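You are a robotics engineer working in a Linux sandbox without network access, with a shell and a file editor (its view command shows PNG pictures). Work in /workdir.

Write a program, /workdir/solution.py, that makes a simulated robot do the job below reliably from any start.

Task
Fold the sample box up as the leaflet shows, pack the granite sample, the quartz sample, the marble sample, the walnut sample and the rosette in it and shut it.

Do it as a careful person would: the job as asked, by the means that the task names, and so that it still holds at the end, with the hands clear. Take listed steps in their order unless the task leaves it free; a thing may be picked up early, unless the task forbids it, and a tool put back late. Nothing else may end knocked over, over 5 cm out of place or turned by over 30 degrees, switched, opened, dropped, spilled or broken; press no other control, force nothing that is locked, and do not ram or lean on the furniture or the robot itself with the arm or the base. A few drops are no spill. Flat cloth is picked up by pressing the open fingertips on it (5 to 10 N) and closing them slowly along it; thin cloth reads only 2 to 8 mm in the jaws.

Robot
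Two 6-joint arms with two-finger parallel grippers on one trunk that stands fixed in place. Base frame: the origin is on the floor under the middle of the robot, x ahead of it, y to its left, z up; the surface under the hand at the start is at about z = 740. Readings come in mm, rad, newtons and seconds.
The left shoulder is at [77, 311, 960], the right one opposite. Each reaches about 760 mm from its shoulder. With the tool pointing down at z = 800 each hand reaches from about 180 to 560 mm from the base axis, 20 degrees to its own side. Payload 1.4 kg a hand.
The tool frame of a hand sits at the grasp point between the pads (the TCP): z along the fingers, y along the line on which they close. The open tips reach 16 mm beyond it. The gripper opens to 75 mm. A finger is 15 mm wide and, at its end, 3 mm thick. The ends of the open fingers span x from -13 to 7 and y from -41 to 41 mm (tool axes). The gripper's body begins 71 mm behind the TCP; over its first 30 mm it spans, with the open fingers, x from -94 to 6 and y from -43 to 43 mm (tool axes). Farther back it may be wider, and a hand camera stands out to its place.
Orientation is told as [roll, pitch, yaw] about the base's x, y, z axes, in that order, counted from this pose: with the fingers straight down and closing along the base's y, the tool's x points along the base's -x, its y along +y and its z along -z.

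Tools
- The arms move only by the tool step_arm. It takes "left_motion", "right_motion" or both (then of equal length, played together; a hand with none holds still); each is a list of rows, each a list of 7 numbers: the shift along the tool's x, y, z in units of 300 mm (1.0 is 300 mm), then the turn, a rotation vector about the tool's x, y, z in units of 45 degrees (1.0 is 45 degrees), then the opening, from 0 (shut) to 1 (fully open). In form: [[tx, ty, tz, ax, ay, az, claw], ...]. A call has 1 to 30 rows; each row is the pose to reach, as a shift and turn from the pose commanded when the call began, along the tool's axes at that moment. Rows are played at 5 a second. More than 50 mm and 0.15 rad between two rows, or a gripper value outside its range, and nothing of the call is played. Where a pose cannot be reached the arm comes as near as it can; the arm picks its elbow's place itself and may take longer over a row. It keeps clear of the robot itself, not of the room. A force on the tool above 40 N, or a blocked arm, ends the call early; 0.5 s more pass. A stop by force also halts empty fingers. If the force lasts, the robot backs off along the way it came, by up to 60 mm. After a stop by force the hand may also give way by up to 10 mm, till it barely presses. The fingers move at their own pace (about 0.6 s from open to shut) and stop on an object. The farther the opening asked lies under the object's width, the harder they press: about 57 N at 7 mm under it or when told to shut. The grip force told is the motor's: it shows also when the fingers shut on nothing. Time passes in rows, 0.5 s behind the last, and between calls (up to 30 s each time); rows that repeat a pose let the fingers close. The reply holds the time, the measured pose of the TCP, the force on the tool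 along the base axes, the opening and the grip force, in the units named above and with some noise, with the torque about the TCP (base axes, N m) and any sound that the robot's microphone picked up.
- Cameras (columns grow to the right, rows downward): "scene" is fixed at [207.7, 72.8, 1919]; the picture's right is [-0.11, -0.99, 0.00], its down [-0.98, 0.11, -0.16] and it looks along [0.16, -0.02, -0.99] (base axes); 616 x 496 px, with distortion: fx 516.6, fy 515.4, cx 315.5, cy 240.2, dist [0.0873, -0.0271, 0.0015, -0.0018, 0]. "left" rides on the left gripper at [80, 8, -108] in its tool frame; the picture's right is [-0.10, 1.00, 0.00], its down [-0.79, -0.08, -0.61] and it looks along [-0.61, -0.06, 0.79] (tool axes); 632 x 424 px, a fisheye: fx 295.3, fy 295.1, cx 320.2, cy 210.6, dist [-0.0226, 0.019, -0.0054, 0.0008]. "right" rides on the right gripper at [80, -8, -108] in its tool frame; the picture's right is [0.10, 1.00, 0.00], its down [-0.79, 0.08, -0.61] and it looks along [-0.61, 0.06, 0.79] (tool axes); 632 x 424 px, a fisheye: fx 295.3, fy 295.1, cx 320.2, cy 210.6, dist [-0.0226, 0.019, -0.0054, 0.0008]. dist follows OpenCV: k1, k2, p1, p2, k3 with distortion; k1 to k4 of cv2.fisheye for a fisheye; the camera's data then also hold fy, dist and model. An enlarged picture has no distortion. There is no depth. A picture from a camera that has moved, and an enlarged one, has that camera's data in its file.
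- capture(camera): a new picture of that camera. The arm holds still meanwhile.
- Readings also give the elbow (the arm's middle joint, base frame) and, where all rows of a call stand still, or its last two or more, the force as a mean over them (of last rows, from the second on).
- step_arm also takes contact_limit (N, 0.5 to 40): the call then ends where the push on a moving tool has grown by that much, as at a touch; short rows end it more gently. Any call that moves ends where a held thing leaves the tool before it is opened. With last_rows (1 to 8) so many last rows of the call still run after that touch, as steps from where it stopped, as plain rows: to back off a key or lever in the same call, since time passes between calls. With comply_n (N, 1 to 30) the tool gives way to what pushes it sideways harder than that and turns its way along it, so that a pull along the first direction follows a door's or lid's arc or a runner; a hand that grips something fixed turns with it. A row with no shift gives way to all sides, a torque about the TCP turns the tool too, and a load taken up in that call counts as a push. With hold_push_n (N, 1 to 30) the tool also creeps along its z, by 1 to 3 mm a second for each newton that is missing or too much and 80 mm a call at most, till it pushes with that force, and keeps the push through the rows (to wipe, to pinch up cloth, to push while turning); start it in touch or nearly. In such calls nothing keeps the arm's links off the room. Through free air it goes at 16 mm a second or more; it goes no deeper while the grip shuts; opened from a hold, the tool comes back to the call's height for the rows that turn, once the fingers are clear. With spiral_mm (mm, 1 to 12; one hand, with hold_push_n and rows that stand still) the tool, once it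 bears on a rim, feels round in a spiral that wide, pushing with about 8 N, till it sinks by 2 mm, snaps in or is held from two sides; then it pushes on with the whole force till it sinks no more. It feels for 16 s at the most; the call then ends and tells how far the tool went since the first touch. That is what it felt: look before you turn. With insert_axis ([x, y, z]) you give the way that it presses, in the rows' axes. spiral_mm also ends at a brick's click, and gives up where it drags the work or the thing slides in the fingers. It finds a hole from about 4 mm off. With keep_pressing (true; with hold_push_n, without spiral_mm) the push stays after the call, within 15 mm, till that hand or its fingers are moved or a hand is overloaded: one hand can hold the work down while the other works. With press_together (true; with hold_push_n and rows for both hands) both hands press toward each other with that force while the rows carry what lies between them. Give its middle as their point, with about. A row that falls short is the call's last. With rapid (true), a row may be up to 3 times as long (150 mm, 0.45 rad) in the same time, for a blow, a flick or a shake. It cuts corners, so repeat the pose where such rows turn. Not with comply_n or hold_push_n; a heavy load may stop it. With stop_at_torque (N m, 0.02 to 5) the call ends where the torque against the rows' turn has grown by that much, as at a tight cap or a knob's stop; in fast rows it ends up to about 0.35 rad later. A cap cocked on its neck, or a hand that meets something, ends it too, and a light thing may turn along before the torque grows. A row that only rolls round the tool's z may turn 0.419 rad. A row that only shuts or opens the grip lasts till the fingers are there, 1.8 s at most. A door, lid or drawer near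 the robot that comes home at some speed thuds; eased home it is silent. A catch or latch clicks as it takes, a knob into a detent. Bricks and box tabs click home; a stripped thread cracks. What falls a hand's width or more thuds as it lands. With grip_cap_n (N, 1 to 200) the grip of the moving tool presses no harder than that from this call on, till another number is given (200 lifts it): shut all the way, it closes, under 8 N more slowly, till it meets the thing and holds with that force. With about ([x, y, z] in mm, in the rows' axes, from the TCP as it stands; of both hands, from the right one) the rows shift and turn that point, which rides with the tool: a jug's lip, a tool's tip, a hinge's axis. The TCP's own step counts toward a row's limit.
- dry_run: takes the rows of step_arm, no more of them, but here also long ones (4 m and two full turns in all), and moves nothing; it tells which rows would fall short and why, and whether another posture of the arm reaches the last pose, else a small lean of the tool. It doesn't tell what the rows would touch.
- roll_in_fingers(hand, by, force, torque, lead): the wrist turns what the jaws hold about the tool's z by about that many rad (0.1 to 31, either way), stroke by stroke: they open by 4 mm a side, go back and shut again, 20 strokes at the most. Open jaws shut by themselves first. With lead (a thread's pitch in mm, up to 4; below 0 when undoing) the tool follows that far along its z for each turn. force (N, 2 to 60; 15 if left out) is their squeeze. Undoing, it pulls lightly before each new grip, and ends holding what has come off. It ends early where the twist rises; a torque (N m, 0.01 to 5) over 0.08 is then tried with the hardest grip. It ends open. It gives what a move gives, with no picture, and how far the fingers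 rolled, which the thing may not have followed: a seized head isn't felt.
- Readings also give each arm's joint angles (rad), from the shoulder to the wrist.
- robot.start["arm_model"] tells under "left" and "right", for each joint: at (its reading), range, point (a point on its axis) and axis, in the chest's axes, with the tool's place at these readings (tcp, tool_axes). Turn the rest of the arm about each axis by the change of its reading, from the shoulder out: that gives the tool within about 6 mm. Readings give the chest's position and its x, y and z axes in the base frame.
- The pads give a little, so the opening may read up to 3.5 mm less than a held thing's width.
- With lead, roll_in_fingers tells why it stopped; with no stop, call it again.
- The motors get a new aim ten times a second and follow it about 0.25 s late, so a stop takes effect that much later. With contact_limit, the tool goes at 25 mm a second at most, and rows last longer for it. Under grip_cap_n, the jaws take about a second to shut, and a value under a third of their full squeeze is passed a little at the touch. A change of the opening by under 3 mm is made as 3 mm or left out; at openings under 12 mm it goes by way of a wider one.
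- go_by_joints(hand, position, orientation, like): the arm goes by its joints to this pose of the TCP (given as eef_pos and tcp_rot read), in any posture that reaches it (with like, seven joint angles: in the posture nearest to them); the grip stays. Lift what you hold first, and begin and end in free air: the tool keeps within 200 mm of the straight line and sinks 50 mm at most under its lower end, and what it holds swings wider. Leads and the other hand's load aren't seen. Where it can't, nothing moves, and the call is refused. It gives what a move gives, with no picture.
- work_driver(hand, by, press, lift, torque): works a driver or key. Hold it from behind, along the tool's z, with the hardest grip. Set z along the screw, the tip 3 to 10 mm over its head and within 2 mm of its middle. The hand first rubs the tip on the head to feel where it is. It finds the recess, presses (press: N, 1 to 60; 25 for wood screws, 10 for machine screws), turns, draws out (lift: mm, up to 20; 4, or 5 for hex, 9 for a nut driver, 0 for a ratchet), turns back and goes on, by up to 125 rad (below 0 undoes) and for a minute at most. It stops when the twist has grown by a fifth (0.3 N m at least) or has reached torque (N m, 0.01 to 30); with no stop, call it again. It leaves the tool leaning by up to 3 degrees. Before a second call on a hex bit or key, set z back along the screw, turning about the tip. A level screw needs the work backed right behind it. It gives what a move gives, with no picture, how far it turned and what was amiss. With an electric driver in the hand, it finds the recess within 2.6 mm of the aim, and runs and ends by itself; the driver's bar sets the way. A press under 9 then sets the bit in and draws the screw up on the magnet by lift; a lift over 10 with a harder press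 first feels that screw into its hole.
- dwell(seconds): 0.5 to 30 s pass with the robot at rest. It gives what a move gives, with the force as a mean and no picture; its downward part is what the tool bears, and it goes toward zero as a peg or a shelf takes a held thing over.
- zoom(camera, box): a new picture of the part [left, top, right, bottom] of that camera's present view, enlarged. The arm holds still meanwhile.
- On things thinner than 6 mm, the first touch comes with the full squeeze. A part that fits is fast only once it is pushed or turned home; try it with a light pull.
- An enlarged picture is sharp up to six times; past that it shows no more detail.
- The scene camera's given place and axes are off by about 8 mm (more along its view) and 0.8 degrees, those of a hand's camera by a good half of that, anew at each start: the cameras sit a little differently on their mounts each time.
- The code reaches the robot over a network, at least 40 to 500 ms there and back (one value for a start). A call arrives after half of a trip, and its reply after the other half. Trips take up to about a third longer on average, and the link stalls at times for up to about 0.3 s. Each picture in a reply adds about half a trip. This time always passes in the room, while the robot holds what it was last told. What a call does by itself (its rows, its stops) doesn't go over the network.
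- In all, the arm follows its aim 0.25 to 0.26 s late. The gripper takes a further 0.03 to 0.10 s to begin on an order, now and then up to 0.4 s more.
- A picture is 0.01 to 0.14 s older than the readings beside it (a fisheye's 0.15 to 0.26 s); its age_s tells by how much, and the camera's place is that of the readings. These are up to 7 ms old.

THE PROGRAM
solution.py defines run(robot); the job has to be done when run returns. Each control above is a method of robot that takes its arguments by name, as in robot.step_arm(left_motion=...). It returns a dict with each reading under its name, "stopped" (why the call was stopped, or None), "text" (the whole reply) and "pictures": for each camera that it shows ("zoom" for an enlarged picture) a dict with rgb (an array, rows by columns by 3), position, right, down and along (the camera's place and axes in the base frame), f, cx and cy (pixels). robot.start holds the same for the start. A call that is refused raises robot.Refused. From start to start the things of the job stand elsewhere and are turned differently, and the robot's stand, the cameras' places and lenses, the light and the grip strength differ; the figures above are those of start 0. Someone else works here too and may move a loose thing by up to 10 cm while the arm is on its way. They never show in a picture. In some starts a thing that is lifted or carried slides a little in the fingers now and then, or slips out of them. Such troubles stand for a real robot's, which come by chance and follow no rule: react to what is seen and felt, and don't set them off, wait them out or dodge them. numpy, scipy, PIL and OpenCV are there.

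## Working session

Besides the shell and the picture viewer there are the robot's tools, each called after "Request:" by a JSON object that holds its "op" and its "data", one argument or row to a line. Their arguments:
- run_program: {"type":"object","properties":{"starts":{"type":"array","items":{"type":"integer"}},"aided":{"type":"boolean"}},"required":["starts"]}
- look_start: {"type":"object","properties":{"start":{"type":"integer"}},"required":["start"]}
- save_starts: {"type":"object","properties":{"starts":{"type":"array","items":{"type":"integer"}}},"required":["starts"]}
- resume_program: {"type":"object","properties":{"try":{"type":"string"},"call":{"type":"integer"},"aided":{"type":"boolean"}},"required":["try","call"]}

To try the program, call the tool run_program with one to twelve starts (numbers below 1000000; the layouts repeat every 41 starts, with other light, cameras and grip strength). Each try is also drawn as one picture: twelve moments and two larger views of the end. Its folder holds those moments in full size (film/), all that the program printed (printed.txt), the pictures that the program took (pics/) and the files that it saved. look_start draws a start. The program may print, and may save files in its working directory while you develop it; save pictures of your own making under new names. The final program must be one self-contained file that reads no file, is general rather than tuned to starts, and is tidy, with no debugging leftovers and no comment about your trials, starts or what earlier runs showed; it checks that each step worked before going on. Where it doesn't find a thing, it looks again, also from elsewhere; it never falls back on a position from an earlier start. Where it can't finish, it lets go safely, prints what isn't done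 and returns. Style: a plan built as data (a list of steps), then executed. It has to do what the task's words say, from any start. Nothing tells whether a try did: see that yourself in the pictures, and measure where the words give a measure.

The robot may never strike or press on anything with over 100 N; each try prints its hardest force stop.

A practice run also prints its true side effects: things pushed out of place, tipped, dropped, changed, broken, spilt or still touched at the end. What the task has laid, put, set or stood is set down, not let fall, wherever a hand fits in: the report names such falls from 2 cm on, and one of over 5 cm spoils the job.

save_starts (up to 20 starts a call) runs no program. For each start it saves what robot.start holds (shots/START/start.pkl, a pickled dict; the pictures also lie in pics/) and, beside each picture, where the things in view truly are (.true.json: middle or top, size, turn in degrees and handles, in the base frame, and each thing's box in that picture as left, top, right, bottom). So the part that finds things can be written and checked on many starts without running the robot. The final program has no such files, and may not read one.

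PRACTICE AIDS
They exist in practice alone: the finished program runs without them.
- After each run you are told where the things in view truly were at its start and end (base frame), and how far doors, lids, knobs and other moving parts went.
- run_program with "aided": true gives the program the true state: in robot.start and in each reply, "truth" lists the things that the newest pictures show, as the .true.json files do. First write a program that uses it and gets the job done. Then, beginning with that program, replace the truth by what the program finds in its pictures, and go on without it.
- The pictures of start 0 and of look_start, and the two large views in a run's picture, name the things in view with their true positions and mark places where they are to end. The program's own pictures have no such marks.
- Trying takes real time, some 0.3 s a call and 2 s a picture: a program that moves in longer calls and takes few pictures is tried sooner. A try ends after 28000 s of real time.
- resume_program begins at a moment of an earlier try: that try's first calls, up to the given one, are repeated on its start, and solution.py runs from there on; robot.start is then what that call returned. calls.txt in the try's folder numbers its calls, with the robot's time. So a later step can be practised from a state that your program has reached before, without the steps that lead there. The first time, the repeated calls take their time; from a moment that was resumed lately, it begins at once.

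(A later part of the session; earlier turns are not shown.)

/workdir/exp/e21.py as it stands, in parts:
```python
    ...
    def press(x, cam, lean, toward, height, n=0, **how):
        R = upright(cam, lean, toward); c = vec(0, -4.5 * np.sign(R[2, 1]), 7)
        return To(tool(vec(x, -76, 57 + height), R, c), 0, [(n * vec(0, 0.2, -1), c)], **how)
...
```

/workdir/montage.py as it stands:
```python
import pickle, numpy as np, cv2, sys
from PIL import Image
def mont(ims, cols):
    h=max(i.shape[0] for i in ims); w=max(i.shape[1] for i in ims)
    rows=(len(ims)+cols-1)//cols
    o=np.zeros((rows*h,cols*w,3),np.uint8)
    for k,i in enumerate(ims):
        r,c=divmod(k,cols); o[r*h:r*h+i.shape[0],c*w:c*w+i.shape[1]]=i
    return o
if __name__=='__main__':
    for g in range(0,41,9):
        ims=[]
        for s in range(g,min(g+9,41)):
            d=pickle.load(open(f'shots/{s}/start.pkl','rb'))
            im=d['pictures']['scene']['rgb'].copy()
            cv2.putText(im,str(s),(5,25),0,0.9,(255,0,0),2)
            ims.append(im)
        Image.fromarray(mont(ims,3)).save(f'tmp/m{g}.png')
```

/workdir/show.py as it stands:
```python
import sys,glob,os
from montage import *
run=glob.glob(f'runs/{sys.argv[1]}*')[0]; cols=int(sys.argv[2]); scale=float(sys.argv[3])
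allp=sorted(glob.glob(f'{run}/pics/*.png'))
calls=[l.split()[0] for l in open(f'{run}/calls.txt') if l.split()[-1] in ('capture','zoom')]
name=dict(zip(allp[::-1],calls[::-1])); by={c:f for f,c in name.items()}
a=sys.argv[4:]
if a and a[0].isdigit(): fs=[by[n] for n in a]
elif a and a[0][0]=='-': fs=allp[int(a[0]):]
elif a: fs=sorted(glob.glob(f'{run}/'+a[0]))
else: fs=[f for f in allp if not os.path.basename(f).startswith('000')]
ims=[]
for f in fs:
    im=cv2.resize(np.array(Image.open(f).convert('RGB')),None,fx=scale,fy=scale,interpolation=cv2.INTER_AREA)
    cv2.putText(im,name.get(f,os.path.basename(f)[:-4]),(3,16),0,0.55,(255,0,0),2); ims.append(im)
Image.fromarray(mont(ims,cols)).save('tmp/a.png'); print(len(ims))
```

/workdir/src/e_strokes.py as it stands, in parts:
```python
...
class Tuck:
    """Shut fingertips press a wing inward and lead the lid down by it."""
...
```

Request:
{"op": "resume_program", "data": {
  "try": "052_start39",
  "call": 379,
  "aided": true
}}

```text
start 39: the program ran to its end; ended at 878 s after 7 calls; force stops 0; side effects: sample box is still touched; picture: runs/053_start39/film.png
truly, at the start (base frame, mm): sample box middle [420.0, -113.0, 741.0], turned -165.0 degrees; granite sample middle [377.0, 186.0, 750.0], turned 70.0 degrees; sample box inside top [420.0, -114.0, 743.0], turned -165.0 degrees; quartz sample middle [477.0, 130.0, 750.0], turned -102.0 degrees; marble sample middle [259.0, 308.0, 750.0], turned 135.0 degrees; walnut sample middle [607.0, 226.0, 749.0], turned -94.0 degrees; rosette middle [506.0, 245.0, 750.0], turned -142.0 degrees; sample box right front ear middle [275.0, -39.0, 741.0], turned to -0.0 degrees (shut 90.0, open 0.0); sample box inner wall middle [378.0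, 47.0, 741.0], turned to -0.0 degrees (shut 90.0, open 0.0); sample box right side middle [301.0, -143.0, 741.0], turned to 0.0 degrees (shut 90.0, open 0.0); sample box front wall middle [393.0, -9.0, 741.0], turned to -0.0 degrees (shut 90.0, open 0.0); sample box wall top middle [386.0, 19.0, 741.0], turned to -0.0 degrees (shut 90.0, open 0.0); sample box left front ear middle [511.0, 22.0, 741.0], turned to -0.0 degrees (shut 90.0, open 0.0); sample box right back ear middle [328.0, -246.0, 741.0], turned to 0.0 degrees (shut 90.0, open 0.0); sample box back wall middle [447.0, -216.0, 741.0], turned to -0.0 degrees (shut 90.0, open 0.0); sample box left side middle [538.0, -82.0, 741.0], turned to 0.0 degrees (shut 90.0, open 0.0)
truly, at the end (base frame, mm): sample box middle [399.0, -101.0, 741.0], turned -130.0 degrees; granite sample middle [377.0, 186.0, 750.0], turned 70.0 degrees; sample box inside top [400.0, -102.0, 743.0], turned -130.0 degrees; quartz sample middle [477.0, 130.0, 750.0], turned -102.0 degrees; marble sample middle [259.0, 308.0, 750.0], turned 135.0 degrees; walnut sample middle [607.0, 226.0, 749.0], turned -94.0 degrees; rosette middle [506.0, 245.0, 750.0], turned -142.0 degrees; sample box inner wall middle [342.0, -53.0, 767.0], turned to 89.5 degrees (shut 90.0, open 0.0); sample box front wall middle [337.0, -48.0, 767.0], turned to 89.4 degrees (shut 90.0, open 0.0); sample box left side middle [462.0, -27.0, 767.0], turned to 89.1 degrees (shut 90.0, open 0.0); sample box wall top middle [339.0, -50.0, 793.0], turned to 89.7 degrees (shut 90.0, open 0.0); sample box left back ear middle [515.0, -106.0, 767.0], turned to 63.7 degrees (shut 90.0, open 0.0); sample box right side middle [336.0, -175.0, 767.0], turned to 89.1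 degrees (shut 90.0, open 0.0); sample box back wall middle [481.0, -171.0, 741.0], turned to 0.0 degrees (shut 90.0, open 0.0); sample box right back ear middle [422.0, -215.0, 767.0], turned to 63.2 degrees (shut 90.0, open 0.0); sample box lid middle [546.0, -226.0, 789.0], turned to 38.6 degrees (shut 90.0, open 0.0)
truly, parts that move: sample box right front ear turns from 90 (shut) to 0 (open) degrees: -0 at the start, -0 to 89.6 on the way, 89.6 at the end; sample box inner wall turns from 90 (shut) to 0 (open) degrees: -0 at the start, -0 to 89.5 on the way, 89.5 at the end; sample box right side turns from 90 (shut) to 0 (open) degrees: 0 at the start, 0 to 90.7 on the way, 89.1 at the end; sample box front wall turns from 90 (shut) to 0 (open) degrees: -0 at the start, -0 to 89.5 on the way, 89.4 at the end; sample box wall top turns from 90 (shut) to 0 (open) degrees: -0 at the start, -0 to 92.5 on the way, 89.7 at the end; sample box left front ear turns from 90 (shut) to 0 (open) degrees: -0 at the start, -0 to -0 on the way, -0 at the end; sample box right back ear turns from 90 (shut) to 0 (open) degrees: 0 at the start, 0 to 64.3 on the way, 63.2 at the end; sample box back wall turns from 90 (shut) to 0 (open) degrees: -0 at the start, -0 to -0 on the way, 0 at the end
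-146.78711561610788
   sync left [ 2.  -7.9  6.8] [-0.   0.5  0.3]
#381 left hover: box [392, -95, 742] y-130 t0 IW=90 FW=89 WT=90 RFE=90 LS=89 RS=89 LBE=64 RBE=63
l tip [-24.8 -32.4   0.2] goal [ -1.8 110.4 301.9] F [-1.6 -0.1 13.5] w 74.8 g 0
#383 left down: box [400, -102, 741] y-130 t0 IW=90 FW=89 WT=90 LS=89 RFE=90 RS=89 LBE=64 RBE=63
l tip [-16.7  -3.8  -5. ] goal [  4.  100.7 136.9] F [ 0.3  5.6 24.5] w 75.0 g 0
#386 left pushed: box [399, -101, 741] y-130 t0 IW=90 FW=89 LS=89 WT=90 RFE=90 LBE=64 RS=89 RBE=63
[state 386] dammed
right 1 30 -71.4680846204941 [61.7 65.1 10.1 34.2 59.4]
right 1 45 -90.38944469271638 [72.1 63.5 10.8 20.2 43.9]
right 1 60 -107.70643976946872 [92.8 70.9 26.  12.5 41.7]
right 1 70 -117.32775662142319 [103.6  78.1  34.2  10.6  43.9]
right -1 20 34.18992271078311 [68.2 66.  19.2 20.1 41.2]
left 1 30 -137.3923775944831 [  8.5 -32.4 -54.   11.  -26.1]
left 1 45 -166.12388427331624 [ 44.6   6.7 -21.1 -25.8  -1.9]
left 1 60 -198.99157067962867 [ 60.6  39.3  19.2 -58.9  32.2]
left 1 70 -216.4641380472115 [ 67.5  46.4  30.9 -45.2  36.3]
left -1 20 -144.1266878011853 [ 24.5  -7.9 -37.2 -14.3 -14.4]
```

```bash
cd /workdir && python3 show.py 053 3 0.9 -3
```

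```text
3
```

View /workdir/tmp/a.png

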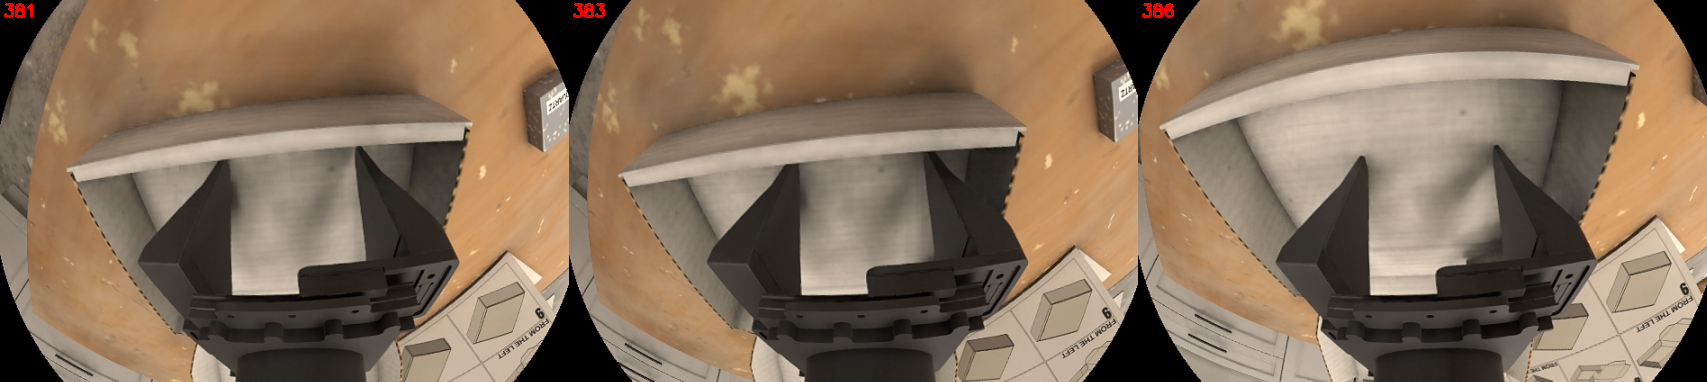

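```bash
cd /workdir
grep -h -B1 -A0 "give" runs/0{29,30,31,32,33,34,35,49,50,51}*/printed.txt | grep -E "give|blocked|<" | sed -e 's/tip \[.*F /F /' | cut -c1-170 | awk '/blocked|</ || /^ *34/' | head -40; grep -l blocked runs/*/printed.txt; cat exp/e21.py | head -30
```

```text
    34 r F [ 3.4  1.6 20.6] w 47.8 g 14 give [ 0.   6.6  3.7  6.8 -8.4  3.1]
    34 r F [ 2.7  0.9 18.7] w 46.7 g 15 give [ 0.   6.6  3.7  6.7 -8.3  3.1]
    34 l F [ 1.2  1.2 22.3] w 45.6 g 14 give [-0.   6.7  2.7 -9.9  3.4 -2.1]
    34 l F [ 0.8 -0.7 22.3] w 45.2 g 15 give [-0.   6.7  2.8 -9.6  3.7 -2.1]
    34 r F [ 2.5  0.4 20.6] w 39.6 g 15 give [  0.    5.4   1.7 -15.1   1.    3.1]
    34 r F [ 4.1 -0.3 19.8] w 38.8 g 15 give [  0.    5.4   1.7 -15.3   1.    3.2]
  <257 step_arm: stopped in row 4 (right hand): the arm was blocked (hand on something outside); the commanded pose is now the measured one | stops so far: 1 / stopped in
    34 r F [-0.7 -0.3  1.5] w 33.7 g 0 give [0. 0. 0. 0. 0. 0.]
  <271 step_arm: None | stops so far: 1>
  <272 step_arm: None | stops so far: 1>
    34 r F [ 1.5  1.2 22.6] w 39.5 g 14 give [ 0.   5.9  2.6 -6.4 -8.9  3.3]
  <277 step_arm: None | stops so far: 1>
  <278 step_arm: None | stops so far: 1>
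    34 r F [ 2.9 -0.2 23.3] w 38.9 g 15 give [ 0.   5.9  2.5 -6.6 -8.8  3.3]
  <299 step_arm: stopped in row 4 (right hand): the arm was blocked (hand on something outside); the commanded pose is now the measured one | stopped in row 4 (right hand
    34 r F [1.  1.2 0.9] w 0.0 g 42 give [0. 0. 0. 0. 0. 0.]
    34 r F [ 5.9 -0.6 10.3] w 0.0 g 40 give [-0.   4.7  2.9  8.9  6.6 -2.4]
    34 r F [8.2 1.3 9.3] w 0.0 g 14 give [-0.   4.1  2.6  8.6  6.1 -2.3]
    34 r F [6.1 1.  8.8] w 0.0 g 9 give [ 0.   3.5  2.4  8.6 -6.5  2.4]
    34 r F [ 0.  -0.1 25.3] w 39.4 g 14 give [-0.   5.5  3.5 12.   5.3 -2.8]
runs/029_start39/printed.txt
runs/049_start39/printed.txt
runs/050_start39/printed.txt
def run(robot):
    robot, body = load_state(robot, '044_start39', 197)
    h, s, t = 'left', 1, 0
    B = body.B; arm = body.arms[h]; r = body.arms['right']
    P = lambda: print(tip(body, B, h, (0, s * body.arms[h].width / 2, 16)), '|', tip(body, B, 'right'))
    f = Roll(s, t, 50, lean=65)
    body.move({h: [f.at(-83, 28, 6, 12, back=(0, -4), lead=(0, -4), rows=3)]}, B, grip_cap_n=200)
    body.move({'right': [To(gap=36, loads=[], rows=3), To(r.goal.shifted(60 * UP))]})
    P(); hzoom(body, h, w=150, note='loose')
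    other = balls(h, Pose.stack([arm.goal]))[0]
    def press(x, cam, lean, toward, height, n=0, **how):
        R = upright(cam, lean, toward); c = vec(0, -4.5 * np.sign(R[2, 1]), 7)
        return To(tool(vec(x, -76, 57 + height), R, c), 0, [(n * vec(0, 0.2, -1), c)], **how)
    _, k, _ = choose([(abs(l - 55) / 3 + abs(t - 90) / 5, 'right', B, [press(x, t + c, l, t, z) for z in (0, 25)], (x, t + c, l, t)) for x in (-70, 50, 70) for c in (90, -90) for l in (50, 55, 62) for t in (70, 90, 110)], other)
    travel(body, 'right', B @ press(*k, 40).pose.shifted(vec(0, 50, 0)), 0, 840)
    body.move({'right': [press(*k, 20), press(*k, 0, speed=60)]}, B)
    P(); hzoom(body, 'right', w=150, note='touch')
    save_state(robot, '', body)
    for n in (10, 20, 30):
        body.move({'right': [press(*k, -2, n, rows=3), To(rows=3)]}, B)
        P(); hzoom(body, 'right', w=150, note='%d' % n)
    save_state(robot, '', body)
    body.move({'right': [press(*k, 0), press(*k, 25)]}, B)
    body.move({h: [To(gap=40, loads=[], rows=3)]})
    P(); hzoom(body, h, w=120, note='open')
```

```bash
cd /workdir && grep -h -B5 -A2 "blocked" runs/029*/printed.txt runs/049*/printed.txt runs/050*/printed.txt | cut -c1-200; head -5 runs/049*/calls.txt; grep -E "^25[4-8] " runs/049*/calls.txt | cut -c1-300; ls -la --time-style=full-iso runs/051_start39 | head -30 | awk '{print $7,$9}'
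```

```text
#68 right bent: box [424, -107, 742] y-166 t0 RS=72 LS=1
[state 68] right side
chose left (45, 1, 30) room 31
#71 left hover: box [424, -107, 742] y-166 t0 LS=1 RS=72
set l tip [22.4 -1.6 -6.3] goal [26.2 -5.1  3.2] F [ 2.2 -1.9 21.5] w 47.0 g 16 off 5.3
  <74 step_arm: stopped in row 4 (left hand): the arm was blocked (hand on something outside); the commanded pose is now the measured one | stops so far: 1 / stopped in row 4 (left hand): the arm was 
  <75 step_arm: stopped in row 8 (left hand): the arm was blocked (hand on something outside); the commanded pose is now the measured one | stops so far: 2 / stopped in row 8 (left hand): the arm was 
  <76 step_arm: stopped in row 8 (left hand): the arm was blocked (hand on something outside); the commanded pose is now the measured one | stops so far: 3 / stopped in row 8 (left hand): the arm was 
#77 top w 0.0: box [422, -105, 742] y-166 t0 RS=72
  <78 step_arm: None | stops so far: 3>
--
[state 251] right lid wing
chose right (20, -1, 0) room 21
#253 right hover: box [380, -60, 742] y-156 t0 LW=1 FLAP=1 LS=89 RW=66 RS=89
set r tip [20.6 -2.1 -4.3] goal [22.4  0.   0.5] F [ 2.9 -0.4 18.3] w 44.3 g 16 off -1.4
    17 r tip [16.7 -2.1  0.9] goal [19.5  0.   9.2] F [ 4.3 -0.7 17.5] w 40.0 g 15 give [ 0.   7.9  4.3  4.7 -6.   1.5]
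  <257 step_arm: stopped in row 4 (right hand): the arm was blocked (hand on something outside); the commanded pose is now the measured one | stops so far: 1 / stopped in row 4 (right hand): the arm w
    34 r tip [19.5 -6.4 12.9] goal [19.5 -6.4 12.9] F [-0.7 -0.3  1.5] w 33.7 g 0 give [0. 0. 0. 0. 0. 0.]
  <258 step_arm: None | stops so far: 1>
--
  box [350.  -68.5 740. ] 175.07848257034777 wanted [345. -70. 740.] 175.0
chose right (0, 1, 0) room 60
#295 right hover: box [353, -73, 742] y175 t0 LW=10 FLAP=70 RW=66 LS=89
set r tip [33.8 -1.6 -2.4] goal [22.2  0.   0.5] F [ 0.  -1.6 20.8] w 0.0 g 42 off 42.5
    17 r tip [29.6 -4.  -2.9] goal [23.1  0.   8.2] F [ 4.   2.2 10.5] w 0.0 g 42 give [-0.   5.9  3.4  5.1  5.1 -1.4]
  <299 step_arm: stopped in row 4 (right hand): the arm was blocked (hand on something outside); the commanded pose is now the measured one | stopped in row 4 (right hand): the arm was blocked (hand o
    34 r tip [18.3 -4.3  7.1] goal [18.3 -4.3  7.1] F [1.  1.2 0.9] w 0.0 g 42 give [0. 0. 0. 0. 0. 0.]
#301 right flipped: box [264, -104, 742] y-172 t0 LW=9 FLAP=70 LS=89 RW=66
1 1.8 s step_arm
2 4.3 s step_arm
3 6.9 s step_arm
4 8.0 s dwell
5 8.1 s capture
254 553.8 s step_arm
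255 559.4 s step_arm
256 561.3 s step_arm
257 563.8 s step_arm
258 565.4 s step_arm
 
00:49:00.099480590 .
01:13:10.107549909 ..
00:00:00.000000000 calls.txt
00:49:00.091480589 film
00:00:00.000000000 film.png
00:45:01.689083806 look_294.pkl
00:45:04.670952119 look_296.pkl
00:45:22.684985162 look_302.pkl
00:45:47.354457953 look_308.pkl
00:45:58.841744110 look_311.pkl
00:46:08.383957389 look_316.pkl
00:46:47.207689611 look_323.pkl
00:47:01.197148917 look_331.pkl
00:47:40.797646086 look_338.pkl
00:47:53.612435201 look_345.pkl
00:48:11.877374958 look_349.pkl
00:48:16.603139270 look_351.pkl
00:48:17.396264162 look_352.pkl
00:48:30.703479184 look_356.pkl
00:48:31.468568941 look_357.pkl
00:48:35.400454100 look_359.pkl
00:48:36.166437622 look_360.pkl
00:48:36.154609584 pics
00:48:38.400077430 printed.txt
00:44:48.557404268 solution.py
00:45:47.355156504 state_308.pkl
00:47:46.219104734 state_341.pkl
00:48:17.396857093 state_352.pkl
00:48:38.400077430 state_361.pkl
```

```bash
cd /workdir && cut -c1-220 runs/046*/printed.txt | head -30; grep -h "<" runs/0[34]*/printed.txt | grep -v "None | stops" | cut -c1-150 | head
```

```text
l tip [  1.  -82.2  12.4] goal [  0.1 -71.8  16. ] F [ 0.1  4.2 -0.8] w 34.6 g 3 | r tip [ 43.3 -82.2  54.4] goal [ 36.8 -83.5  54. ] F [ 1.  -1.9  9.3] w 0.0 g 42
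#206 pushing: box [379, -69, 741] y-160 t0 FW=91 IW=120 WT=59 RFE=90 RS=88 LS=88
l tip [  0.8 -82.2  12.2] goal [  0.1 -71.7  16. ] F [ 0.4  6.  -2.1] w 34.8 g 3 | r tip [ 45.1 -81.2  52. ] goal [ 36.8 -83.5  53. ] F [ 1.5 -3.5 21.3] w 0.0 g 41
#208 20: box [379, -68, 741] y-160 t0 FW=90 IW=119 WT=60 RFE=90 RS=88 LS=88
1.75 times; it has an f, cx and cy of its own
l tip [  0.8 -82.2  12. ] goal [  0.1 -71.7  16. ] F [ 1.3  5.3 -2.2] w 34.8 g 3 | r tip [ 49.1 -79.6  46. ] goal [ 36.8 -83.5  53. ] F [ 1.  -5.6 25.3] w 0.0 g 42
#210 28: box [379, -68, 741] y-160 t0 FW=90 IW=114 WT=66 RFE=90 RS=88 LS=88
1.75 times; it has an f, cx and cy of its own
  <211 step_arm: None | right hand out of reach, approached as far as the arm can: row 2 (row 2: the arm would meet the robot's body; short by 6.0 mm and 0.017 rad)>
l tip [  0.7 -82.2  11.9] goal [  0.1 -71.7  16. ] F [ 0.4  5.  -3. ] w 34.8 g 4 | r tip [ 49.5 -79.5  44.9] goal [ 49.5 -79.5  44.9] F [-0.2 -5.1 27.7] w 0.0 g 41
#212 34: box [379, -68, 741] y-160 t0 FW=90 IW=112 WT=68 RFE=90 RS=88 LS=88
1.75 times; it has an f, cx and cy of its own
l tip [  0.5 -81.9  11.6] goal [  0.1 -71.7  16. ] F [ 0.2  4.  -0.4] w 34.7 g 3 | r tip [ 49.7 -78.9  43.6] goal [ 49.5 -79.5  44.9] F [ 0.7 -4.2 27.6] w 0.0 g 41
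#214 held: box [380, -68, 741] y-160 t0 FW=90 IW=100 WT=80 RFE=90 RS=89 LS=89
[state 214] 
l tip [  0.6 -82.2  11.6] goal [  0.1 -71.7  16. ] F [-0.2  6.4  0.4] w 34.7 g 2 | r tip [ 47.4 -82.6  49.1] goal [ 36.8 -83.5  81. ] F [ 0.9  0.2 19.4] w 0.0 g 42
#216 unpressed: box [380, -68, 742] y-160 t0 FW=90 IW=100 WT=80 RFE=90 RS=89 LS=89
l tip [ -3.6 -43.7   9.4] goal [  0.1 -32.   16. ] F [ 0.2 -3.2 -0.7] w 60.1 g 0 | r tip [ 46.6 -82.2  49.3] goal [ 36.8 -83.5  81. ] F [ 0.8  0.5 22. ] w 0.0 g 42
#218 open: box [380, -68, 742] y-160 t0 IW=98 FW=90 WT=81 RFE=90 RS=89 LS=89
  <177 step_arm: stopped in row 7 (right hand): the force on the tool passed its limit at 63 N (the readings are from after the stop); the commanded p
  <202 step_arm: stopped in row 5 (left hand): the force on the tool passed its limit at 52 N (the readings are from after the stop) (hand on the othe
  <206 step_arm: stopped in row 4 (left hand): the held thing left the tool; the commanded pose is now the measured one | stopped in row 4 (left hand)
  <208 step_arm: stopped in row 5 (left hand): the held thing left the tool; the commanded pose is now the measured one | right hand out of reach, app
  <211 step_arm: None | right hand out of reach, approached as far as the arm can: row 2 (row 2: the arm would meet the robot's body; short by 6.0 mm 
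  File "<frozen runpy>", line 203, in _run_module_as_main
  File "<frozen runpy>", line 88, in _run_code
  <257 step_arm: stopped in row 4 (right hand): the arm was blocked (hand on something outside); the commanded pose is now the measured one | stops so
```

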